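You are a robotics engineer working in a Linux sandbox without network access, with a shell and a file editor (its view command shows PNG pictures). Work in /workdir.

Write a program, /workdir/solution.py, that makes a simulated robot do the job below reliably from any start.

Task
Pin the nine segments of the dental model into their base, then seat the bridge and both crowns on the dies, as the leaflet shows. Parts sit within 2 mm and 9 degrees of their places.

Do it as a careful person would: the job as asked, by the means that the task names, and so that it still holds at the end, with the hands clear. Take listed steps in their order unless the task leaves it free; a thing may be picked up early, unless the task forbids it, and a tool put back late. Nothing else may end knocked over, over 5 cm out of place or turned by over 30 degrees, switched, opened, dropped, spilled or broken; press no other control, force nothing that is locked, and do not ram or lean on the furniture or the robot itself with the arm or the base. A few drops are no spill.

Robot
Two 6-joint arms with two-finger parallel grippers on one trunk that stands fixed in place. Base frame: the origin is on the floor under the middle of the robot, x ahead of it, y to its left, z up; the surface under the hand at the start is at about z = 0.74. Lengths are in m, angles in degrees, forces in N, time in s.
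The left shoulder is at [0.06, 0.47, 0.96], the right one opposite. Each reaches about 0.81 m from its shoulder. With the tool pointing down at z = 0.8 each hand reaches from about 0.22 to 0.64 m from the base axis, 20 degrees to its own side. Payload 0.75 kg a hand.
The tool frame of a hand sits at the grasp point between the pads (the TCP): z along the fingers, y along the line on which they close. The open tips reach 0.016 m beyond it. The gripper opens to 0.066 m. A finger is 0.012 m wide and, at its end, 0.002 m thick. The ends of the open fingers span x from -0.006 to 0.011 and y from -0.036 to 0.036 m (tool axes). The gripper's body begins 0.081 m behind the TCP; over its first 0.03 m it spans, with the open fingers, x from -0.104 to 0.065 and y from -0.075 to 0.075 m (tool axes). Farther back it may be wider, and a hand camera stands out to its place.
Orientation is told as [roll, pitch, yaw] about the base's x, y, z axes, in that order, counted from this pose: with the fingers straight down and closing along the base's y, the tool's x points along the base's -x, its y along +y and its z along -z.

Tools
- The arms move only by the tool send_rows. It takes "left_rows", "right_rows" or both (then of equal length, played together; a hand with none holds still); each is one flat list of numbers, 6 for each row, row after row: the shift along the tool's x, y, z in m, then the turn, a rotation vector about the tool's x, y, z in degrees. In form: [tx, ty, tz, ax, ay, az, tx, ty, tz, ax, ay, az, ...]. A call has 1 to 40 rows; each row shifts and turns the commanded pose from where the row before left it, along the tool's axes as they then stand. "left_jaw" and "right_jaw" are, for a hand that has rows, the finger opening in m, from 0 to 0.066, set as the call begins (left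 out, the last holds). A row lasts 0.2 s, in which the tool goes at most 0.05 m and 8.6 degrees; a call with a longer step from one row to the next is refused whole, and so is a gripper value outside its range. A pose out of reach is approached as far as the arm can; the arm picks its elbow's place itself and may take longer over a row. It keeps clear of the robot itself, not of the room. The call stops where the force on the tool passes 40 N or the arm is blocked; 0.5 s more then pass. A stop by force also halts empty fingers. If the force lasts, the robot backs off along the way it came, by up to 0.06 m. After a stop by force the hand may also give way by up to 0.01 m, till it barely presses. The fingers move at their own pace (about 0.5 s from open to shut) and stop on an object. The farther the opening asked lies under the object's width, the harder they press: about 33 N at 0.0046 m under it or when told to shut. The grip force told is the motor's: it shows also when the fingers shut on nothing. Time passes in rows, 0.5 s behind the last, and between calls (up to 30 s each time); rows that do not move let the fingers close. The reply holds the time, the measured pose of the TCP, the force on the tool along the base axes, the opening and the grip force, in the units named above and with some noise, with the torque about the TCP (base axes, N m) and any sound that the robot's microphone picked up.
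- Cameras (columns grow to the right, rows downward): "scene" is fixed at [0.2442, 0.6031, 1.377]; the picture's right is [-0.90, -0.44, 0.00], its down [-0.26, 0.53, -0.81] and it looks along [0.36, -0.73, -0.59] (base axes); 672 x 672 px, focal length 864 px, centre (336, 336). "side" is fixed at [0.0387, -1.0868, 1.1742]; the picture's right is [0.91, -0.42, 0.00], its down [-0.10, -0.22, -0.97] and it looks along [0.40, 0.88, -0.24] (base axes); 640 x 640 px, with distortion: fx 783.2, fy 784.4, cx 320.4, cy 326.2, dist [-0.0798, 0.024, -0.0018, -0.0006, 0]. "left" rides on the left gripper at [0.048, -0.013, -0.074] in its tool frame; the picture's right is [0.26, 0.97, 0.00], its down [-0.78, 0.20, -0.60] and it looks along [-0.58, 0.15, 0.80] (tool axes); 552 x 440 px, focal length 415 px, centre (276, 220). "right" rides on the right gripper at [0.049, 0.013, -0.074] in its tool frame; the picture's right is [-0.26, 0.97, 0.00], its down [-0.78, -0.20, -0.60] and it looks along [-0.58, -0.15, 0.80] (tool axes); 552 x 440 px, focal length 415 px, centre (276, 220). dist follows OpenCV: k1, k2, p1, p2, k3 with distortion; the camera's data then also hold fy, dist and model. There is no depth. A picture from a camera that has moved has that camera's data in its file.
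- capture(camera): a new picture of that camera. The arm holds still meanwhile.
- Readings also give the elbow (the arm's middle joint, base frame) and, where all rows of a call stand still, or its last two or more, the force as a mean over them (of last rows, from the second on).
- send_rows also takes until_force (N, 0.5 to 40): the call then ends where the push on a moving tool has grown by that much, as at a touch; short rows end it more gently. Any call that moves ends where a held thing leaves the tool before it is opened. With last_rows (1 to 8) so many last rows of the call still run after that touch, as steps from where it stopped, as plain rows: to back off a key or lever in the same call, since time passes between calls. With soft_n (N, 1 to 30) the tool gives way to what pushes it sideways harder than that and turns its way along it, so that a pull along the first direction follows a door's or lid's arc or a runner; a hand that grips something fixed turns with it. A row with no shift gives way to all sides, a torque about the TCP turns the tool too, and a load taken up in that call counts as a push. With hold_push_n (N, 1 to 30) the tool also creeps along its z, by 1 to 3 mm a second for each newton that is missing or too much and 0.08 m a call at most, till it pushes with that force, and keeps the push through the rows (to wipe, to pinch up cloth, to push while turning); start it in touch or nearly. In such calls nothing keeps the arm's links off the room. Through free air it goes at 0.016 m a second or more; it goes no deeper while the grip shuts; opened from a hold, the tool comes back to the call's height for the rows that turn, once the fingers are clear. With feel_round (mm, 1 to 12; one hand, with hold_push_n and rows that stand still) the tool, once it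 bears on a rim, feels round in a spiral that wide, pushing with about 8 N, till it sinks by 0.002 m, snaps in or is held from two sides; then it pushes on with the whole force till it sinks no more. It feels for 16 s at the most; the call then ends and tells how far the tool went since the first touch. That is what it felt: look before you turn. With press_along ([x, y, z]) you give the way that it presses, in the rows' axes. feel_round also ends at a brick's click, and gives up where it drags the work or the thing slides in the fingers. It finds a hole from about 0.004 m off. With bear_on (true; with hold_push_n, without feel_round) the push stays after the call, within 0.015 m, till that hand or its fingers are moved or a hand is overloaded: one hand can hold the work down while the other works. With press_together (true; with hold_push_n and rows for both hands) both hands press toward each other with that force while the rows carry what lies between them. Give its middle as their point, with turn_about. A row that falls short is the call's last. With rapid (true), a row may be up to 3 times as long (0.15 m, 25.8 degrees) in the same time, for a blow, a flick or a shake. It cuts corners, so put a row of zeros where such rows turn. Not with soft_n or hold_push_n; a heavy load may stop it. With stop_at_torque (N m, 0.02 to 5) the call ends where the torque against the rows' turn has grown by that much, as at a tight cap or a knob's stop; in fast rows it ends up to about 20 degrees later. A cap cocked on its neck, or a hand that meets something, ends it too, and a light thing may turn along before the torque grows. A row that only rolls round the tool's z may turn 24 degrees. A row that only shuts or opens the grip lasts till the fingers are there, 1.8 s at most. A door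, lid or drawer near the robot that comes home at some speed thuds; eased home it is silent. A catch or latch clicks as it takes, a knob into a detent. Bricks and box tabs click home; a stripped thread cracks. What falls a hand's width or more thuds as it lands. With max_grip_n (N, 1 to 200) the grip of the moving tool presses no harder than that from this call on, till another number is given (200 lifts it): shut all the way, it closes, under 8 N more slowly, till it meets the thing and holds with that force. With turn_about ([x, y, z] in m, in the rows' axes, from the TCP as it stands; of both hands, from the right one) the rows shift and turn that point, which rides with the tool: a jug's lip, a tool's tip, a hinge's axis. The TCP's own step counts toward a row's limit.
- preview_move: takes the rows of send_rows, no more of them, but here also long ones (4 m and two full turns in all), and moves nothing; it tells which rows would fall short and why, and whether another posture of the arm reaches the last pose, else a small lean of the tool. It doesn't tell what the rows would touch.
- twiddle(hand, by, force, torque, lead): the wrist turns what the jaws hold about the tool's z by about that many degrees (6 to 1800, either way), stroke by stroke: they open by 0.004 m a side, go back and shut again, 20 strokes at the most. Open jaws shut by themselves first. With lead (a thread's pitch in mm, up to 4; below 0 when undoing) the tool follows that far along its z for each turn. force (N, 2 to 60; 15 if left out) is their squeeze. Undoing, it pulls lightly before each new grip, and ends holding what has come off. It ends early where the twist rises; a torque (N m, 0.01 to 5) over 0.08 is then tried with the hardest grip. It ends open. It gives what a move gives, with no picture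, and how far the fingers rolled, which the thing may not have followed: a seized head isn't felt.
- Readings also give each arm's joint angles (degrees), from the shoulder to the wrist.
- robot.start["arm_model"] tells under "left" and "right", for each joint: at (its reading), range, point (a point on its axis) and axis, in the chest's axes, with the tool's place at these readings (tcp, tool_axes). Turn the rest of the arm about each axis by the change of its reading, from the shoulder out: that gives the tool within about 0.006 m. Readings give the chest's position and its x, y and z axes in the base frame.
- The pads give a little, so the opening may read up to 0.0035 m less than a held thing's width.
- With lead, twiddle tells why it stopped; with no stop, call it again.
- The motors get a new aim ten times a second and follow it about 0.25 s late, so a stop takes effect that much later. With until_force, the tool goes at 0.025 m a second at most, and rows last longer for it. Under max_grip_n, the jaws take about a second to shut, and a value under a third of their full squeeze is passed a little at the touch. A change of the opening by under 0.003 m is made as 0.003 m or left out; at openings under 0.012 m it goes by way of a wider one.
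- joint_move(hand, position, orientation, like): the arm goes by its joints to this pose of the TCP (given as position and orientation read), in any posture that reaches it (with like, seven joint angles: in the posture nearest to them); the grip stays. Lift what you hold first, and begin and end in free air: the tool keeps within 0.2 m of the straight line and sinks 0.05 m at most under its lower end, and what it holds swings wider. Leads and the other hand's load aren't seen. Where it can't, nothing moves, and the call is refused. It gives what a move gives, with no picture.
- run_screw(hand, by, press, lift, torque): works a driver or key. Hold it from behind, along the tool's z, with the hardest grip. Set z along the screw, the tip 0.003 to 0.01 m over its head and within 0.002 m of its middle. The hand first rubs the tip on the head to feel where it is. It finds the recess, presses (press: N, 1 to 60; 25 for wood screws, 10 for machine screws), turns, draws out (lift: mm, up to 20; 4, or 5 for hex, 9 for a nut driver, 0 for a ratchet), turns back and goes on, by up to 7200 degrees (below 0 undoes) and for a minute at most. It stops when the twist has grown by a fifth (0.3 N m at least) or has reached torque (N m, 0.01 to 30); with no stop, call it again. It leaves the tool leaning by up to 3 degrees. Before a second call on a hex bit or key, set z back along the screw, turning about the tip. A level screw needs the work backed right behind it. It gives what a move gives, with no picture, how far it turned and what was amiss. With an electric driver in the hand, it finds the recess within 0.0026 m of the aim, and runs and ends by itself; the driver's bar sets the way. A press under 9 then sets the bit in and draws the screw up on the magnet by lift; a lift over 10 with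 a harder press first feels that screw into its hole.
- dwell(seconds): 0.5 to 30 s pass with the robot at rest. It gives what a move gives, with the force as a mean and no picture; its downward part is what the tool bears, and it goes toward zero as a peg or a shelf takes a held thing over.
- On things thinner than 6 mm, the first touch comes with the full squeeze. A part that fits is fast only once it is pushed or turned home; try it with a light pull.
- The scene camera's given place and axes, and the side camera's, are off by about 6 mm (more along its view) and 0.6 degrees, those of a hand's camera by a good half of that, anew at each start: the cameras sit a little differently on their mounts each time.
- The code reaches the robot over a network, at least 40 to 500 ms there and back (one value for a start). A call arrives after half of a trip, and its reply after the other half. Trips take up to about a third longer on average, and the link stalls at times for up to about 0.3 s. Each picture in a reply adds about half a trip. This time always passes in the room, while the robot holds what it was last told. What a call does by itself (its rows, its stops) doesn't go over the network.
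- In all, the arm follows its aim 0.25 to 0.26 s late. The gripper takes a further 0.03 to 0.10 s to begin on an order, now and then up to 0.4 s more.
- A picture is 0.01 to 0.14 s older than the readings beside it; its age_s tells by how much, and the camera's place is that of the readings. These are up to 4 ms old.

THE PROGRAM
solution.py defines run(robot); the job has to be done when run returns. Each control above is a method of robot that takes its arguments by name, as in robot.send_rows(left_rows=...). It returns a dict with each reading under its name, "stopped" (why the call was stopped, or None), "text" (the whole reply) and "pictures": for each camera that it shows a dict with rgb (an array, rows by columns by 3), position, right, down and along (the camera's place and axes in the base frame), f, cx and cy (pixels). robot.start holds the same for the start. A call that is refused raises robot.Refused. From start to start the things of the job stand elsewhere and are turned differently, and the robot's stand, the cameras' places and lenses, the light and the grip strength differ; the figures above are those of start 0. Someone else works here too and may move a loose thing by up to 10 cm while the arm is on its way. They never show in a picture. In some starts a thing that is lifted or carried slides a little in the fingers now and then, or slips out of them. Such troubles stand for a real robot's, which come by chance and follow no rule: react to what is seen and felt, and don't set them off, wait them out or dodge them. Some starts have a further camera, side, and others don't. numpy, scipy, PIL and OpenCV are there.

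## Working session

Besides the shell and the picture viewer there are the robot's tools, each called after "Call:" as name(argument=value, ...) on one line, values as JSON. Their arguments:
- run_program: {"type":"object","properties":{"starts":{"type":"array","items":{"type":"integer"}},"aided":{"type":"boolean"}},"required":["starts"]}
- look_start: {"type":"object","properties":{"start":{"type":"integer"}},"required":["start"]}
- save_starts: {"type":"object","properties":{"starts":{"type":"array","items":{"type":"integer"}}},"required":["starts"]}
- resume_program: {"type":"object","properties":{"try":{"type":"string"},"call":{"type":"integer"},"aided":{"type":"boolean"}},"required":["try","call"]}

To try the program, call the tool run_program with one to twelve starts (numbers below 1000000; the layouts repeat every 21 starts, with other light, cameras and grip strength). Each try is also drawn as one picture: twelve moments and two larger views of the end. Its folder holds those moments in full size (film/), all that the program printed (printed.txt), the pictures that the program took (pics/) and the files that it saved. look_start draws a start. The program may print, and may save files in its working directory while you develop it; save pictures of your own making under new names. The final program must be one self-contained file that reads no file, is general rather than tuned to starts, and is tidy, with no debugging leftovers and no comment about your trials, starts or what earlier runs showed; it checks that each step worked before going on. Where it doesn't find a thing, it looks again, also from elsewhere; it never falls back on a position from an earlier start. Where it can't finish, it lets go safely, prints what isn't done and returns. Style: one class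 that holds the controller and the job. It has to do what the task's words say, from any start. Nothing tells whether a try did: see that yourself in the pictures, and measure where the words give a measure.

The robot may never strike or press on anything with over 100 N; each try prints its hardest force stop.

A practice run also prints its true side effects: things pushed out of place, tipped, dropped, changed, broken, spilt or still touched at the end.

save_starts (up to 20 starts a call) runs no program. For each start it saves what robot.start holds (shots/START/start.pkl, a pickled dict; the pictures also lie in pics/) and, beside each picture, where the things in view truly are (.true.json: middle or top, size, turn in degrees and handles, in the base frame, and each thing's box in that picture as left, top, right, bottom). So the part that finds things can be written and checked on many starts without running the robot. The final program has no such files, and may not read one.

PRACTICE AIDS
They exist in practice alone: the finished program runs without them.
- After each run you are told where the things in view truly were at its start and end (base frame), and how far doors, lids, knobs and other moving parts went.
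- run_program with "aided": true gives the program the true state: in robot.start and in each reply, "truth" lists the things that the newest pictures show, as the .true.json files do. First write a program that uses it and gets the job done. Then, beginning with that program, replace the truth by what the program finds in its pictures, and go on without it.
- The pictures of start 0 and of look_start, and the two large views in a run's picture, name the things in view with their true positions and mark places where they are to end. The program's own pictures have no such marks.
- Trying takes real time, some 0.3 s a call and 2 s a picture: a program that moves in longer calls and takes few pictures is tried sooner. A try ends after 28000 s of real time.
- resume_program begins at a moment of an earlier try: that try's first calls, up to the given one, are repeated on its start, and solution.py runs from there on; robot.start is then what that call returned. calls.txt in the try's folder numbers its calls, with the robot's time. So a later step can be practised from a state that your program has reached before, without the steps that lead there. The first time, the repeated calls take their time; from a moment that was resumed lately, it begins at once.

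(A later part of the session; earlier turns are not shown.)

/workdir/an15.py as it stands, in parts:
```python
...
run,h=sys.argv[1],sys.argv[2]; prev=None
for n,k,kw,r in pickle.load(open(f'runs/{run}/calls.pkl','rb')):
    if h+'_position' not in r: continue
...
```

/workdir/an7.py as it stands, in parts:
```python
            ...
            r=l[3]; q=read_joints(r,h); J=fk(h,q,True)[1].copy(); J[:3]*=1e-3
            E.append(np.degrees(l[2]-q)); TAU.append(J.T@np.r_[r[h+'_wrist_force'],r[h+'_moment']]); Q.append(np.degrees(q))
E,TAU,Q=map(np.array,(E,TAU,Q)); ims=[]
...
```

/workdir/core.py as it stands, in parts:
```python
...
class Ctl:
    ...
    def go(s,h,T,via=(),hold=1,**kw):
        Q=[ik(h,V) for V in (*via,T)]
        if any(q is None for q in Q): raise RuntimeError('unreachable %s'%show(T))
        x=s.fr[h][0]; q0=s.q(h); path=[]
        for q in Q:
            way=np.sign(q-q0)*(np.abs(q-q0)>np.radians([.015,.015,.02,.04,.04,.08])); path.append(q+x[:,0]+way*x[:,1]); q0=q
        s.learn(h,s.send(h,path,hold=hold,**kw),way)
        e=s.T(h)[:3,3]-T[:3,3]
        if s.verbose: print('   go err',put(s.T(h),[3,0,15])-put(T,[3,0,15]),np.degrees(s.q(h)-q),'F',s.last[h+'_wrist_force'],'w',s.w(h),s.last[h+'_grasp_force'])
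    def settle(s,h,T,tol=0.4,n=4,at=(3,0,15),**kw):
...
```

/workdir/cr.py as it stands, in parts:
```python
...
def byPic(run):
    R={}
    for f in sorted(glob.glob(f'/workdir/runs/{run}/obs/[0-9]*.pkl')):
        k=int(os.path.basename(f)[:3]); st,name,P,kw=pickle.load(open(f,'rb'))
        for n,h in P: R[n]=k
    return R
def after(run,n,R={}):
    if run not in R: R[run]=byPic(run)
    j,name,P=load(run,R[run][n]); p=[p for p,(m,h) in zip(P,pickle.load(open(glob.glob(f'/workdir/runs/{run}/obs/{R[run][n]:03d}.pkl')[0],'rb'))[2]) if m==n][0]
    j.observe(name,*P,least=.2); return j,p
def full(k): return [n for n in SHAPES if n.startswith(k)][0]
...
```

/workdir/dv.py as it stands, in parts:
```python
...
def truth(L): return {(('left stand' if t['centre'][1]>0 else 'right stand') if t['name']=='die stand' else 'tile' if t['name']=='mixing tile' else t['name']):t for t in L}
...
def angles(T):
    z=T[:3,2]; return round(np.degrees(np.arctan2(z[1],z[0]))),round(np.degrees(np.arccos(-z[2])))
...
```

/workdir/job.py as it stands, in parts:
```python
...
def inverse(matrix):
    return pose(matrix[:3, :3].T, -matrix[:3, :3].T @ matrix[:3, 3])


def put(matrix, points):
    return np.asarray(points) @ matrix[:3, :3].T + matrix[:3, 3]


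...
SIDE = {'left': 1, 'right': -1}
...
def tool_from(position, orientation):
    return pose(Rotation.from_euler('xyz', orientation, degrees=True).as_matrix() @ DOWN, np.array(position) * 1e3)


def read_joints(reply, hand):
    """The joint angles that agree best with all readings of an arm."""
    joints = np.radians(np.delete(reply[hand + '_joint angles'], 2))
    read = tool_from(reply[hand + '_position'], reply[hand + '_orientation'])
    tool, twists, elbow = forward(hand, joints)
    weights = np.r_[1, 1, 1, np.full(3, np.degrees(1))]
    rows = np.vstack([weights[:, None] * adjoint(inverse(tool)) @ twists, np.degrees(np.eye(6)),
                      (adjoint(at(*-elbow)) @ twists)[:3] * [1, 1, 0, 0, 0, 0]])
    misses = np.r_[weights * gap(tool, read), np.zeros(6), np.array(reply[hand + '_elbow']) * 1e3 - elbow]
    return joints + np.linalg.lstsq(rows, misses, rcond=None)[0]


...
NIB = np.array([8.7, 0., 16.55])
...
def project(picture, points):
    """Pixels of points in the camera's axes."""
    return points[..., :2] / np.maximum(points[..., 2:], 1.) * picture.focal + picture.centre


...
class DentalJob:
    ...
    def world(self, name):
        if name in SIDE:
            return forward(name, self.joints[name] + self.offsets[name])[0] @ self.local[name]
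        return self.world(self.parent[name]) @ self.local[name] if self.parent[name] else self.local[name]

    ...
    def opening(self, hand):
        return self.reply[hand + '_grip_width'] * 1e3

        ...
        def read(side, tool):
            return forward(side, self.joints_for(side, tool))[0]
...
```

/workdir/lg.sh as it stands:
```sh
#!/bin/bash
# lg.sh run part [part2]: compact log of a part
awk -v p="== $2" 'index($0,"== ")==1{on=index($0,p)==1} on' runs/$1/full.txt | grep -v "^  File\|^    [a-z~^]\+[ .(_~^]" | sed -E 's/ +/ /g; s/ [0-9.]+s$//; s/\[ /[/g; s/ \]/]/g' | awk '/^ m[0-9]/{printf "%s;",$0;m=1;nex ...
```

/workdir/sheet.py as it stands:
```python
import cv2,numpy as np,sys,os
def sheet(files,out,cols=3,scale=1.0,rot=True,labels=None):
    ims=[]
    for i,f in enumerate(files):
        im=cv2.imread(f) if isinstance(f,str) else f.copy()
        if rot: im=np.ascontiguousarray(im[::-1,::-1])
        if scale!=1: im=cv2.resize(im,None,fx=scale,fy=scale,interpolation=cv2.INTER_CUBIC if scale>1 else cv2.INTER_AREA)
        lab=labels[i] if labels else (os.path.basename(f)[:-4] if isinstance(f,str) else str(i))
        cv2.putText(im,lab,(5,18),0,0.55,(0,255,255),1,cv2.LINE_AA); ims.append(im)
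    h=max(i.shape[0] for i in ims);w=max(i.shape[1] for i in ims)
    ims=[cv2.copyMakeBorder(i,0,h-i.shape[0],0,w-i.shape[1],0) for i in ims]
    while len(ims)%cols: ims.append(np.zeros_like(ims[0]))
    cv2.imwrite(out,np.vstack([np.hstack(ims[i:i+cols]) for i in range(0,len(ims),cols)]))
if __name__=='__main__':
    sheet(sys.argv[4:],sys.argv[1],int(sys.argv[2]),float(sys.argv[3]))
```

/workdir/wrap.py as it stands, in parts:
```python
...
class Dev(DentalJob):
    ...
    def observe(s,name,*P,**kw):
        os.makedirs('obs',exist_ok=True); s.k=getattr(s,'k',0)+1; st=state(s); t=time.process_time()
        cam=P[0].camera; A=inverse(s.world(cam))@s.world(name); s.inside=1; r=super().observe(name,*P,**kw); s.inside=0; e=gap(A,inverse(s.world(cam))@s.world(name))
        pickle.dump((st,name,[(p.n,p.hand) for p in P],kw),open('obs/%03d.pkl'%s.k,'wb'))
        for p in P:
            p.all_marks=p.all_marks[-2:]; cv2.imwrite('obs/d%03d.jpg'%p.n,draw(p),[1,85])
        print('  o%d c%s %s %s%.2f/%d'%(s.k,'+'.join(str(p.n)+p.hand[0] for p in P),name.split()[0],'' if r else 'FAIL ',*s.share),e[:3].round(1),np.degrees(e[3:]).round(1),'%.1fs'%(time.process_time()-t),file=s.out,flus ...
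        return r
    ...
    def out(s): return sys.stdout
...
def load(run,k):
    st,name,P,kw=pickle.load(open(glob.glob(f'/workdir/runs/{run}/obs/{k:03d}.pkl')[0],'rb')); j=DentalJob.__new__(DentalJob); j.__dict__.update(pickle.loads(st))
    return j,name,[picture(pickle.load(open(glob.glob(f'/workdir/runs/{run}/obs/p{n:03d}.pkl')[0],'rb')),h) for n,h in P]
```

```bash
cd /workdir && cat > an16.py <<'E'
"""an16.py run hand from to [thing]: widths, forces, NIB per call"""
from wrap import *
run,h=sys.argv[1],sys.argv[2]
for n,k,kw,r in pickle.load(open(f'runs/{run}/calls.pkl','rb')):
    if int(sys.argv[3])<=n<=int(sys.argv[4]):
        if h+'_grip_width' in r:
            T=tool_from(r[h+'_position'],r[h+'_orientation']); print(n,k[:4],kw.get('hand','')[:1],r['t'],'w%.1f f%.0f'%(r[h+'_grip_width']*1e3,r[h+'_grasp_force']),put(T,NIB).round(1),angles(T),np.round(r[h+'_wrist_force']).astype(int),(r['stopped'] or '')[:60])
        for a,b in truth(r.get('truth') or []).items():
            if sys.argv[5:] and a.startswith(sys.argv[5]) and k=='capture': print(n,'   truth',b['centre'],b['yaw'],b['tilt'])
E
python3 an16.py 040_start14 left 614 636 green; python3 an16.py 040_start17 left 572 592 green;  python3 an16.py 040_start9 right 764 776 silver
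```

```text
614 join l 732.8 w21.3 f0 [436.   75.3 785. ] (48, 33) [-3  5  0] 
615 join l 733.8 w21.3 f0 [436.7  76.  780.7] (51, 32) [-5  8  2] 
616    truth [0.436, 0.071, 0.767] -85.0 0
617 join l 735.5 w21.3 f0 [436.2  75.7 779.4] (51, 32) [ 5 -8 -2] 
618 join l 736.6 w21.3 f0 [435.8  77.7 782.6] (49, 33) [ 6 -9 -4] 
619 join l 737.6 w21.3 f0 [435.3  78.4 782.9] (49, 33) [-5  8  1] 
620 join l 738.7 w21.3 f0 [435.8  77.9 777.5] (52, 32) [-5  8  2] 
621 join l 739.8 w21.3 f0 [436.1  77.4 777.7] (52, 32) [ 4 -6 -2] 
622 join l 740.9 w21.3 f0 [436.1  77.2 784.1] (49, 34) [ 6 -8 -2] 
623 join l 741.9 w21.3 f0 [435.8  77.8 784.3] (49, 34) [-4  8  1] 
624 join l 743.0 w21.3 f0 [436.1  77.4 777.2] (51, 33) [-6  8  1] 
625 join l 744.0 w21.3 f0 [435.3  77.4 777.4] (52, 32) [-2  4 -1] 
626    truth [0.436, 0.071, 0.767] -85.0 0
627 send  747.3 w4.9 f33 [436.5  77.6 778.8] (51, 33) [-3  4  1] 
628 join l 748.4 w4.9 f33 [436.2  77.2 791.1] (52, 33) [ 1  0 -3] 
629 join l 749.5 w4.9 f32 [437.1  76.3 810.3] (51, 32) [ 3 -4 -3] 
630    truth [0.436, 0.07, 0.799] -85.0 1
631 join r 751.9 w4.9 f32 [436.8  76.6 811.1] (51, 33) [ 4 -4 -2] 
632 dwel  753.2 w4.9 f33 [436.8  76.4 811.4] (51, 32) [ 2 -4 -3] 
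633 join l 754.8 w0.0 f11 [437.4  74.4 850.2] (50, 32) [ 4 -5  1] stopped (left hand): the held thing left the tool; the comma
634 send  756.4 w13.9 f0 [436.8  75.1 850.4] (51, 32) [-3  4  0] 
635 join l 758.0 w13.9 f0 [419.8  84.6 841.3] (45, 19) [ 5 -7 -2] 
636 join l 759.5 w13.9 f0 [398.4  98.1 839.3] (13, 8) [ 5 -6 -2] 
572 send  623.4 w4.9 f23 [517.9  67.8 782.1] (24, 38) [ 0 -2  0] 
573 join l 624.3 w4.9 f24 [517.9  67.6 794.2] (24, 38) [ 2 -3 -3] 
574 join l 625.2 w4.9 f24 [516.2  69.5 810.2] (25, 38) [ 1 -2 -3] 
575    truth [0.522, 0.088, 0.795] -94.0 1
576 join r 627.5 w4.9 f23 [516.6  70.1 810.9] (25, 38) [ 1 -2 -2] 
577 dwel  628.7 w4.9 f24 [516.7  70.  811.3] (25, 38) [ 0 -2 -2] 
578 join l 629.7 w4.9 f23 [517.3  70.2 853.2] (25, 38) [ 2 -1 -2] 
579 join l 631.1 w4.9 f24 [520.2  43.1 854.6] (2, 28) [ 0 -1 -3] 
580 join l 632.5 w4.9 f24 [531.   12.9 854.8] (-31, 28) [ 6 -8 -1] 
581 join l 633.9 w4.9 f24 [556.4  -9.2 851.7] (-48, 38) [-1  0  2] 
582 join l 634.8 w4.9 f24 [555.3  -9.5 835.6] (-49, 38) [-1  2  2] 
583 dwel  636.0 w4.9 f24 [554.6  -9.8 834.8] (-49, 38) [-2  2  0] 
584    truth [0.562, 0.0, 0.819] -177.0 1
585    truth [0.562, 0.0, 0.819] -177.0 1
586 join l 638.9 w4.9 f24 [554.   -8.5 834. ] (-48, 37) [ 2 -2 -1] 
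587 join l 639.9 w4.9 f24 [556.6 -11.4 832.9] (-48, 39) [ 8 -7 -2] 
588 join l 640.9 w4.9 f24 [556.2  -9.5 830.8] (-48, 38) [-5  5  1] 
589 join l 641.8 w0.0 f0 [552.8 -12.2 820.5] (-47, 39) [ 1 -2  2] 
590 join l 642.7 w0.0 f2 [553.2 -12.2 820.4] (-47, 39) [ 3 -2  0] stopped (left hand): the held thing left the tool; the comma
591 send  644.2 w14.0 f0 [551.7 -12.  819.6] (-48, 38) [-5  3 -1] 
592 join l 645.1 w14.0 f0 [552.3 -12.  820.5] (-47, 38) [ 1 -1 -2] 
764 join r 826.1 w25.3 f0 [ 593.3 -247.6  758. ] (8, 33) [ 4  3 -3] 
765 join r 827.0 w25.3 f0 [ 593.  -248.7  758.4] (8, 33) [-4 -2  2] 
766 join r 828.0 w25.3 f0 [ 592.7 -248.   750.5] (7, 33) [-4 -2  2] 
767 join r 829.0 w25.3 f0 [ 592.5 -247.4  750.8] (7, 33) [ 1  0 -2] 
768 join r 830.0 w25.3 f0 [ 593.4 -247.6  758.2] (8, 33) [ 5  4 -5] 
769 join r 830.9 w25.3 f0 [ 593.3 -247.8  758.2] (8, 33) [-1 -1  1] 
770 join r 831.9 w25.3 f0 [ 593.5 -247.   751.1] (6, 33) [-4 -3  2] 
771 join r 832.8 w25.3 f0 [ 593.9 -247.   751.2] (6, 33) [ 1  1 -2] 
772    truth [0.589, -0.264, 0.75] -10.0 0
773 send  835.9 w9.1 f23 [ 593.8 -246.6  751.3] (6, 33) [ 0  0 -1] 
774 join r 836.9 w9.3 f0 [ 592.9 -247.1  762. ] (6, 33) [ 4  3 -3] 
775 join r 837.7 w0.0 f26 [ 593.5 -247.3  765.7] (6, 33) [-2 -2  1] stopped (right hand): the held thing left the tool; the comm
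776 send  839.2 w14.0 f0 [ 592.9 -246.8  765. ] (6, 33) [-2 -2  1] 
```

```bash
cd /workdir && ./lg.sh 040_start11 bare | head -24 | cut -c1-260; python3 an16.py 040_start11 right 359 363; python3 - <<'E'
from wrap import *
for run in ('040_start11','040_start9','040_start14','040_start16','040_start17','040_start18','040_start20','040_start40','039_start19','039_start0','039_start1'):
    for f in sorted(glob.glob(f'runs/{run}/obs/[0-9]*.pkl')):
        st,name,P,kw=pickle.load(open(f,'rb'))
        if name.startswith('bare'):
            j,_,PP=load(run,int(f[-7:-4])); g=inverse(j.local[name]); j.observe(name,*PP); g2=inverse(j.local[name]); print(run,'y axis',g[:3,1],'->',g2[:3,1],'nib',put(g2,NIB),angles(g),'w',j.opening('right')); break
E
```

```text
== bare call 336 t 371.1
 o102 c341r right 0.95/291 [-0.2 -1. 0.] [-0.1 0.3 -0.1]
 shown bare 1.00/57
 cost 3.220765268204535
 o103 c346r right 0.99/149 [-0.3 -0. -0.5] [-0. -0. 0.]
 shown bare 0.98/107
 m347 r [0.8 1.6 -0.1] 0.4; m348 r [1.4 1.8 0.9] 0.3;
 o104 c349r right 0.96/207 [-0.1 -0. 0.2] [0.1 0. 0.1]
 shown bare 0.99/109
 m351 r [-0.5 0.2 -2.] 0.3; m353 r [-0.2 -0.3 -0.2] 0.1;
 o105 c355r right 0.93/219 [0.1 -0.1 -0.4] [-0. 0. 0.]
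 shown bare 0.98/109
 grip miss [-0.81 -0.72 -0.42]
 m356 r [-0.2 0.4 -1.4] 0.3; m358 r [0.3 -0.4 0.1] 0.3;
 o106 c360r right 0.94/220 [0. -0.1 -0.1] [-0. 0.1 -0.1]
 shown bare 0.99/109
 grip miss [-0.09 -0.21 0.13]
 width 13.2 14.993689664213164 0
 ## moved 362 blue die (array([426., -213., 767.]), -85.0) -> [425. -213. 774.] -85.0 4
 ## moved 362 back molar segment (array([423., -175., 767.]), -85.0) -> [421. -176. 773.] -85.0 4
 ## moved 362 right stand (array([423., -175., 751.]), -85.0) -> [422. -176. 756.] -85.0 4
 m362 r [-1.2 -0.2 -2.5] 0.4;
 ## moved 363 blue die (array([425., -213., 774.]), -85.0) -> [424. -213. 789.] -82.0 11
 ## moved 363 back molar segment (array([421., -176., 773.]), -85.0) -> [419. -176. 783.] -82.0 11
359 join r 397.1 w29.9 f0 [ 426.7 -255.4  768.2] (-74, 29) [-2 -1 -1] 
361 send  400.2 w13.2 f22 [ 427.3 -255.3  768.5] (-74, 29) [1 0 0] 
362 join r 401.1 w13.2 f22 [ 426.  -255.2  777.9] (-75, 29) [ 0  1 -5] 
363 join r 402.1 w13.0 f21 [ 426.4 -253.7  796.3] (-75, 29) [ 1  0 -5] 
040_start11 y axis [-0.34  0.94 -0.01] -> [-0.34  0.94 -0.01] nib [0.16 0.31 7.61] (19, 30) w 13.0
040_start9 y axis [-0.41  0.91 -0.  ] -> [-0.41  0.91 -0.01] nib [-0.6  -0.47  7.35] (24, 25) w 13.700000000000001
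040_start14 y axis [-0.43  0.9   0.  ] -> [-0.41  0.91 -0.01] nib [-0.03 -0.23  7.24] (25, 25) w 13.799999999999999
040_start16 y axis [0. 1. 0.] -> [-0.01  1.   -0.  ] nib [-0.57  0.08  8.03] (0, 40) w 12.6
040_start17 y axis [-0.43  0.9   0.  ] -> [-0.42  0.91 -0.01] nib [-0.86 -0.72  6.91] (25, 30) w 13.700000000000001
040_start18 y axis [ 0.  1. -0.] -> [-0.01  1.   -0.01] nib [-0.34  0.02  7.43] (0, 40) w 12.5
040_start20 y axis [-0.42  0.91 -0.  ] -> [-0.42  0.91 -0.01] nib [ 0.66 -0.01  7.1 ] (24, 25) w 13.700000000000001
040_start40 y axis [0. 1. 0.] -> [-0.02  1.    0.  ] nib [-0.43  0.06  7.39] (0, 40) w 12.5
039_start19 y axis [-0.42  0.91 -0.  ] -> [-0.41  0.91 -0.01] nib [0.99 0.22 7.57] (25, 25) w 13.799999999999999
039_start0 y axis [0. 1. 0.] -> [ 0.    1.   -0.01] nib [-0.22 -0.03  7.57] (0, 40) w 12.4
039_start1 y axis [-0.42  0.91 -0.  ] -> [-0.43  0.9  -0.02] nib [ 0.18 -0.24  6.98] (25, 25) w 13.700000000000001
```

```bash
cd /workdir && cat > an17.py <<'E'
"""events while holding"""
from wrap import *
import re
for d in sorted(sum([glob.glob(f'runs/{a}*') for a in sys.argv[1:]],[])):
    T=open(d+'/full.txt').read(); marks=[(int(l.split()[3]),l.split()[1]) for l in T.split('\n') if l.startswith('== ')]
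    hold={}; out=[]; lifts=0
    for n,k,kw,r in pickle.load(open(d+'/calls.pkl','rb')):
        part=([m for a,m in marks if a<n] or ['-'])[-1]
        for h in SIDE:
            if h+'_grip_width' not in r: continue
            w,f=r[h+'_grip_width']*1e3,r[h+'_grasp_force']
            if h+'_jaw' in kw:
                hold[h]=(w,f,n) if kw[h+'_jaw']==0 and 1<w<40 else None; lifts+=hold[h] is not None
            elif hold.get(h) and (abs(w-hold[h][0])>.25 or f<.6*hold[h][1]):
                out.append('%s@%d(+%d) w%.1f>%.1f f%.0f'%(part,n,n-hold[h][2],hold[h][0],w,f)); hold[h]=(w,hold[h][1],hold[h][2]) if w>.5 else None
    big=[]
    for l in T.split('\n'):
        m=re.match(r'  o\d+ c(\d+)[lr](\+\d+[lr])? (\w+) \d\.\d+/\d+ \[(.*?)\] \[(.*?)\]',l)
        if m and m[3] not in('left','right','base','tile') and m[2]:
            a,b=np.array(m[4].split(),float),np.array(m[5].split(),float)
            if np.linalg.norm(a)>1.8 or np.linalg.norm(b)>5: big.append('%s@%s %.1fmm %.0fdeg'%(m[3],m[1],np.linalg.norm(a),np.linalg.norm(b)))
    print(d[5:],lifts,out,'|',big[:4])
E
python3 an17.py 025 030 034 039 040 2>&1 | cut -c1-330
```

```text
025_start2 5 ['purple@242(+55) w2.0>2.3 f33', 'bare@433(+5) w13.2>12.9 f21'] | ['bare@435 0.8mm 14deg']
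025_start5 9 [] | ['premolar@241 1.9mm 2deg']
025_start7 5 ['canine@133(+24) w4.5>4.8 f33'] | []
030_start10 10 [] | []
030_start12 0 [] | []
030_start13 12 [] | []
030_start15 2 [] | []
030_start3 10 ['front@70(+2) w5.1>5.4 f31', 'front@71(+3) w5.4>5.1 f31', 'purple@197(+21) w2.4>2.0 f31', 'purple@205(+29) w2.0>2.4 f31', 'blue@366(+2) w5.4>5.1 f25'] | ['blue@371 2.0mm 3deg']
030_start4 11 ['red@535(+2) w5.4>6.5 f0', 'red@536(+3) w6.5>5.4 f22', 'silver@753(+6) w9.4>9.0 f22'] | ['silver@754 1.7mm 9deg', 'silver@782 1.1mm 7deg']
030_start6 6 ['purple@268(+52) w2.6>2.3 f23', 'purple@272(+56) w2.3>2.6 f23', 'purple@273(+57) w2.6>2.3 f23', 'purple@279(+63) w2.3>2.6 f23', 'purple@330(+114) w2.6>2.3 f23'] | ['blue@515 1.6mm 6deg']
030_start8 12 [] | ['canine@110 1.3mm 8deg']
034_start0 4 ['premolar@322(+8) w7.1>7.4 f27'] | ['premolar@355 3.3mm 1deg', 'premolar@366 3.4mm 1deg']
034_start12 12 ['canine@126(+1) w5.4>5.1 f22', 'red@624(+40) w5.4>5.1 f23', 'red@629(+45) w5.1>5.4 f24', 'white@1111(+11) w9.2>8.8 f23', 'white@1113(+13) w8.8>9.2 f22', 'white@1115(+15) w9.2>8.8 f22', 'white@1116(+16) w8.8>9.2 f23', 'white@1118(+18) w9.2>8.8 f23', 'white@1121(+21) w8.8>9.2 f22', 'white@1124(+24) w9.2>8.8 f23', '
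034_start19 6 ['premolar@462(+13) w7.5>7.1 f22'] | ['canine@175 0.5mm 13deg', 'canine@175 2.6mm 7deg', 'premolar@460 1.7mm 9deg', 'premolar@460 1.6mm 13deg']
034_start6 4 ['front@60(+1) w24.2>19.5 f24', 'premolar@343(+5) w8.3>0.0 f16'] | []
039_start0 10 [] | ['silver@776 0.4mm 5deg']
039_start1 12 ['blue@462(+7) w5.3>4.9 f33', 'red@534(+8) w4.6>4.9 f33', 'back@707(+2) w8.4>8.0 f23', 'back@716(+11) w8.0>8.4 f24', 'back@718(+13) w8.4>8.0 f23', 'back@725(+20) w8.0>8.4 f23', 'back@726(+21) w8.4>8.0 f23', 'back@733(+28) w8.0>8.4 f23', 'back@736(+31) w8.4>8.0 f23', 'back@737(+32) w8.0>8.4 f23', 'back@739(+34) w8.4
039_start19 5 ['front@138(+45) w5.3>4.9 f21', 'bare@579(+8) w13.8>12.8 f22'] | ['bare@598 1.4mm 20deg', 'bare@598 1.5mm 31deg']
039_start20 7 ['front@77(+1) w5.3>5.0 f33'] | []
040_start11 5 ['bare@367(+6) w13.2>12.8 f20'] | ['bare@373 0.8mm 11deg', 'bare@373 0.9mm 14deg']
040_start14 8 ['green@633(+6) w4.9>0.0 f11'] | []
040_start16 12 ['canine@150(+8) w4.7>5.0 f20', 'canine@151(+9) w5.0>4.7 f20', 'canine@169(+27) w4.7>5.0 f20', 'canine@170(+28) w5.0>4.7 f20', 'canine@173(+31) w4.7>5.0 f20', 'canine@174(+32) w5.0>4.7 f20', 'canine@177(+35) w4.7>5.0 f20', 'canine@178(+36) w5.0>4.7 f20', 'canine@185(+43) w4.7>5.0 f20', 'canine@186(+44) w5.0>4.7 f2
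040_start17 8 ['bare@350(+8) w13.7>13.4 f24', 'green@589(+17) w4.9>0.0 f0'] | []
040_start18 12 ['blue@469(+40) w5.3>5.0 f27', 'blue@472(+43) w5.0>5.3 f27', 'blue@477(+48) w5.3>5.0 f27', 'blue@480(+51) w5.0>5.3 f27', 'green@602(+23) w5.0>5.3 f27', 'green@610(+31) w5.3>5.0 f27', 'gold@830(+13) w8.9>9.2 f27'] | []
040_start20 12 ['front@103(+12) w5.3>5.0 f33', 'front@107(+16) w5.0>5.3 f33', 'front@108(+17) w5.3>5.0 f33', 'front@124(+33) w5.0>5.3 f33', 'front@127(+36) w5.3>5.0 f33', 'blue@472(+2) w5.3>5.0 f28', 'blue@507(+37) w5.0>5.3 f28'] | ['bare@440 0.3mm 11deg']
040_start40 12 ['front@91(+16) w4.9>5.3 f27', 'front@116(+41) w5.3>4.9 f27'] | ['front@89 1.7mm 6deg', 'bare@421 1.0mm 6deg', 'silver@788 0.4mm 5deg']
040_start9 13 ['red@548(+11) w5.2>4.9 f32', 'green@611(+2) w5.1>5.5 f1', 'green@613(+4) w5.5>5.1 f26', 'silver@774(+1) w9.1>9.3 f0', 'silver@775(+2) w9.3>0.0 f26'] | ['canine@154 1.9mm 3deg', 'red@551 1.8mm 3deg']
```

```bash
cd /workdir && python3 an16.py 040_start9 left 609 615 green; grep -A3 "m610 " runs/040_start9/full.txt | cut -c1-120; grep "green" runs/040_start9/full.txt | sed -n '6,10p' | cut -c1-100; python3 an16.py 030_start4 left 533 538 red;  grep " red " runs/030_start4/full.txt | grep "^  o" | head -3 | cut -c1-100; python3 an16.py 030_start4 right 747 756 silver; grep " silver " runs/030_start4/full.txt | grep "^  o" | head -6 | cut -c1-100
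```

```text
609 send  659.5 w5.1 f25 [488.6  64.2 782.9] (34, 46) [ 3 -6  0] 
610 join l 660.5 w5.1 f26 [488.1  65.1 793.7] (34, 47) [ 6 -7 -3] 
611 join l 661.4 w5.5 f1 [489.2  65.  813.3] (34, 47) [ 4 -7 -3] 
612    truth [0.488, 0.07, 0.797] -56.0 0
613 join r 663.6 w5.1 f26 [488.7  65.1 813.6] (34, 47) [ 4 -8 -3] 
614 join r 664.8 w5.1 f25 [488.6  65.  813.8] (34, 47) [ 4 -7 -2] 
615 dwel  666.0 w5.1 f26 [488.6  64.9 813.9] (34, 47) [ 4 -7 -3] 
    m610 l [-0.3  0.9 -1.3] 0.4
    m611 l [0.8 0.6 0.3] 0.3
  o184 c612l green 0.84/156 [ 0.7  0.3 -0. ] [-0.6 -0.4 -0.4] 0.1s
  o185 c624r base 0.86/486 [ 0.4 -0.8  1. ] [-0.  -0.  -0.1] 0.5s
  o184 c612l green 0.84/156 [ 0.7  0.3 -0. ] [-0.6 -0.4 -0.4] 0.1s
  o187 c623l+624r green 0.89/212 [ 0.2 -0.6  0.2] [0.1 0.1 0.1] 0.3s
  o190 c636l+637r green 0.89/202 [ 0.  -0.1  0. ] [-0.1 -0.  -0. ] 0.3s
  o193 c650l+651r green 0.84/170 [-0.1 -0.1 -0. ] [ 0.2  0.6 -0.8] 0.3s
  o196 c653l+654r green 0.89/159 [ 0.3 -0.2 -0.2] [-0.5 -1.2 -0.1] 0.3s
533 send  486.1 w5.4 f22 [472.3 186.7 778.8] (-113, 46) [-5  0  2] 
534 join l 486.9 w5.4 f22 [471.8 187.  778.8] (-113, 46) [ 2  0 -3] 
535 join l 487.7 w6.5 f0 [471.6 187.1 789.9] (-113, 46) [ 5 -2 -3] 
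536 join l 488.5 w5.4 f22 [472.4 186.8 809.1] (-113, 46) [ 0  0 -3] 
537    truth [0.472, 0.187, 0.797] -79.0 1
538 send  491.7 w5.4 f22 [472.5 186.5 810. ] (-113, 46) [ 0  1 -3] 
  o195 c537l red 0.92/177 [ 0.2  0.7 -0.2] [-0.4 -1.5 -0.8] 0.2s
  o198 c540l+541r red 0.90/240 [-0.6  0.3  0.1] [ 0.8  1.4 -0.5] 0.3s
  o201 c556l+557r red 0.82/168 [-0.2  0.1  0. ] [ 0.   0.2 -0.4] 0.3s
747 send  683.1 w9.4 f22 [ 632.1 -212.4  748.4] (10, 35) [-5 -3  1] 
748 join r 683.9 w9.4 f22 [ 631.9 -212.4  748.5] (10, 35) [ 2  1 -2] 
749 join r 684.7 w9.4 f22 [ 632.6 -212.   761.2] (10, 35) [ 6  4 -3] 
750 join r 685.5 w9.4 f22 [ 632.4 -212.3  778.9] (9, 35) [ 1  0 -3] 
751    truth [0.625, -0.217, 0.78] -10.0 0
752 send  687.7 w9.4 f23 [ 632.5 -212.3  779.7] (9, 35) [ 0  0 -3] 
753 send  690.3 w9.0 f22 [541.6 -48.9 830.7] (1, 34) [-6 -7  0] 
754    truth [0.534, -0.05, 0.83] -28.0 1
755    truth [0.535, -0.05, 0.83] -28.0 1
756 join r 693.4 w9.0 f22 [541.7 -48.4 830.8] (1, 34) [ 2  4 -2] 
  o273 c751r silver 0.60/101 [-0.4 -0.1 -0.5] [ 1.6 -2.2 -1.4] 0.2s
  o274 c751r silver 0.58/103 [ 0.   0.1 -0.8] [ 2.4 -3.1 -1.7] 0.2s
  o275 c751r silver 0.59/104 [ 0.4  0.1 -0.9] [ 2.6 -3.7 -1.8] 0.3s
  o278 c754r+755l silver FAIL 0.46/145 [0. 0. 0.] [0. 0. 0.] 0.3s
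  o279 c754r+755l silver FAIL 0.44/144 [0. 0. 0.] [0. 0. 0.] 0.4s
  o280 c754r+755l silver 0.67/143 [-0.7  1.5  0.3] [ 2.   0.2 -9.1] 0.5s
```

```bash
cd /workdir && ls runs/040_start17/film | head -20; python3 - <<'E'
import cv2,glob,pickle,numpy as np
from sheet import sheet
d='runs/040_start17/obs/'
fs=sorted(glob.glob(d+'p*.pkl')); ns=[int(f[-7:-4]) for f in fs]; print([n for n in ns if n>583][:14],[n for n in ns if n<50])
L=[n for n in ns if n>590]
ims=[pickle.load(open(d+'p%03d.pkl'%n,'rb'))['rgb'][...,::-1] for n in (L[1],ns[2])]
sheet(ims,'tmp/a.png',2,1.15)
E
```

```text
00_0s.png
01_37s.png
02_72s.png
03_96s.png
04_134s.png
05_188s.png
06_262s.png
07_360s.png
08_494s.png
09_578s.png
10_677s.png
11_755s.png
[584, 585, 600, 605, 610, 617, 622, 627, 634, 639, 644, 651, 656, 661] [4, 8, 12, 15, 19, 23, 27, 30, 35, 40, 46]
```

View /workdir/tmp/a.png

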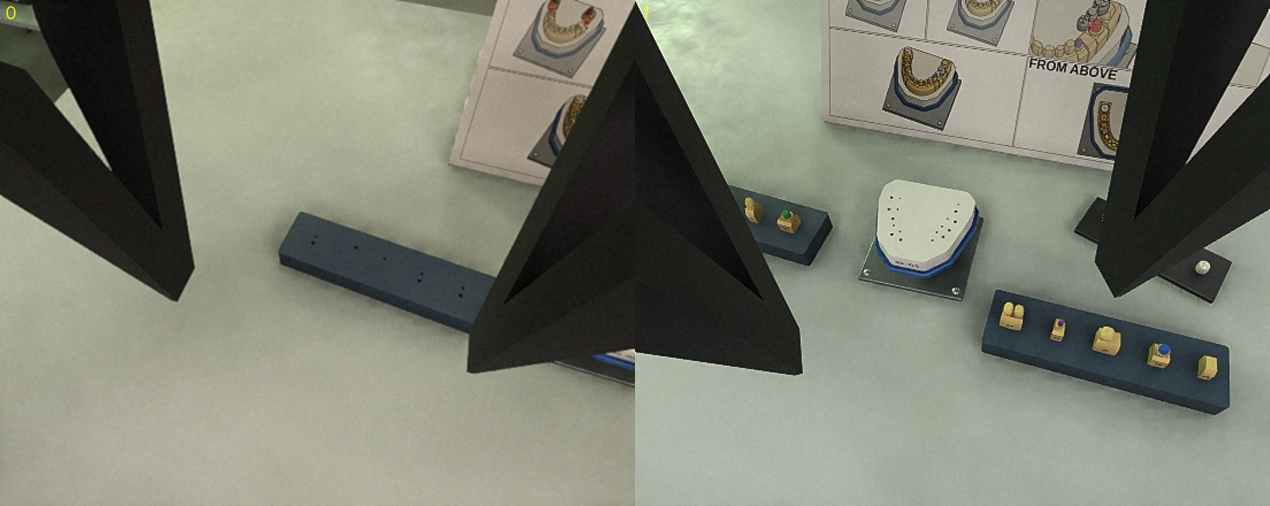

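View /workdir/runs/040_start17/film.png

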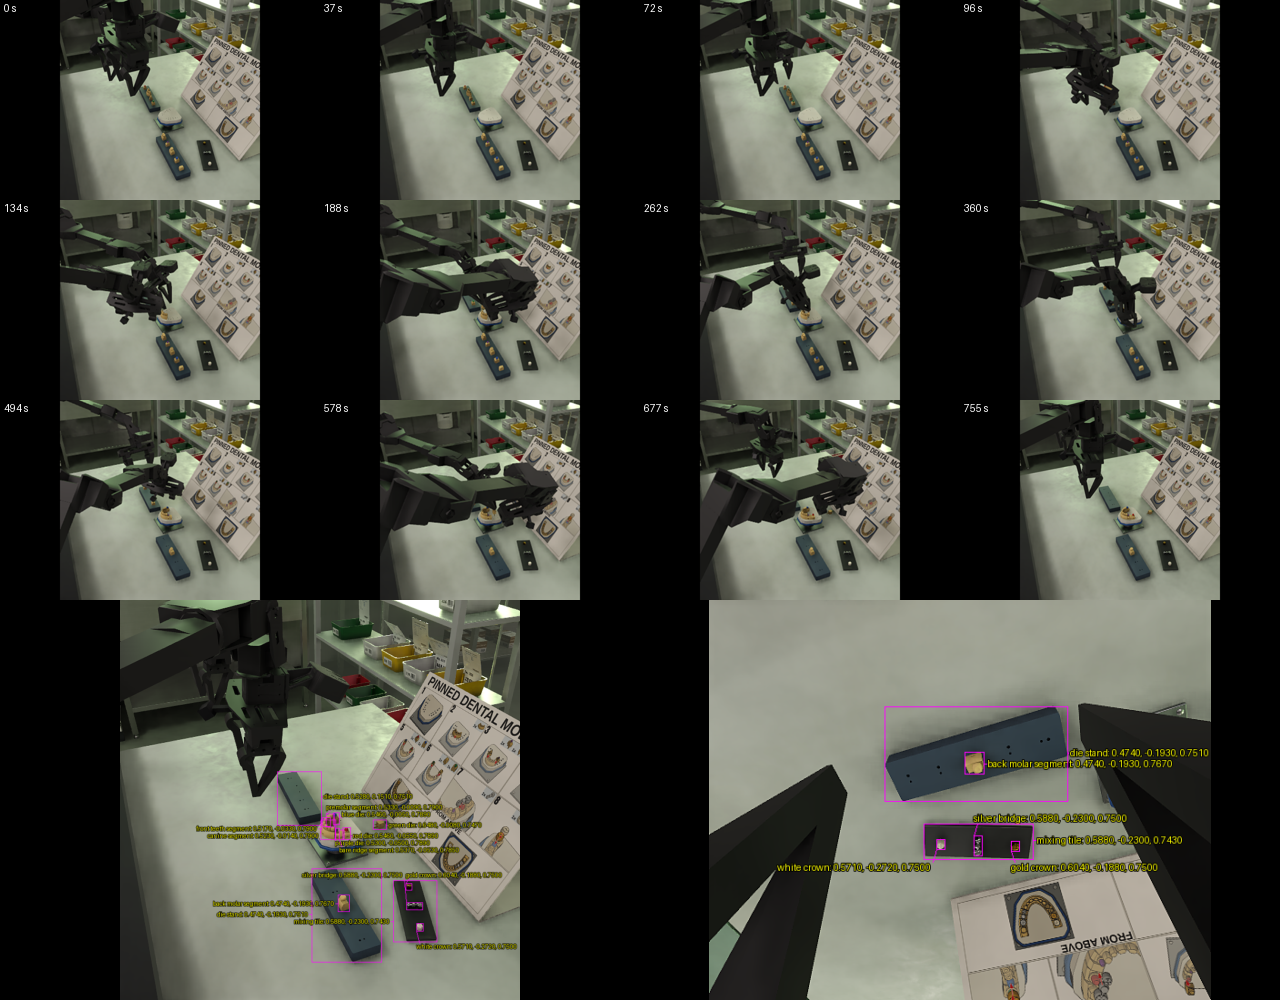

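```bash
cd /workdir
python3 - <<'E'
from cr import *
ims=[]
for n in (15,19,27,35):
    try: j,p=after('040_start18',n)
    except KeyError: continue
    V=inverse(j.world(p.camera))@j.world('base'); im=cv2.resize(p.image[...,::-1].astype(np.uint8),None,fx=2,fy=2,interpolation=cv2.INTER_CUBIC)
    for z,c in((-43.7,(0,0,255)),(-39.7,(0,255,0))):
        q=project(p,put(V,[(-50,-50,z),(50,-50,z),(50,50,z),(-50,50,z)]))*2+.5; cv2.polylines(im,[q.astype(np.int32)],True,c,1)
    x,y=np.clip((project(p,put(V,(0,0,-25)))*2).astype(int),320,[1104-320,880-320]); ims.append(im[y-260:y+260,x-320:x+320])
print(sorted(byPic('040_start18'))[:12])
sheet(ims[:2],'tmp/a.png',2,1)
E
```

```text
[4, 9, 13, 16, 20, 24, 28, 31, 36, 40, 44, 48]Traceback (most recent call last):
  File "<stdin>", line 11, in <module>
  File "/workdir/sheet.py", line 10, in sheet
    h=max(i.shape[0] for i in ims);w=max(i.shape[1] for i in ims)
ValueError: max() iterable argument is empty
```

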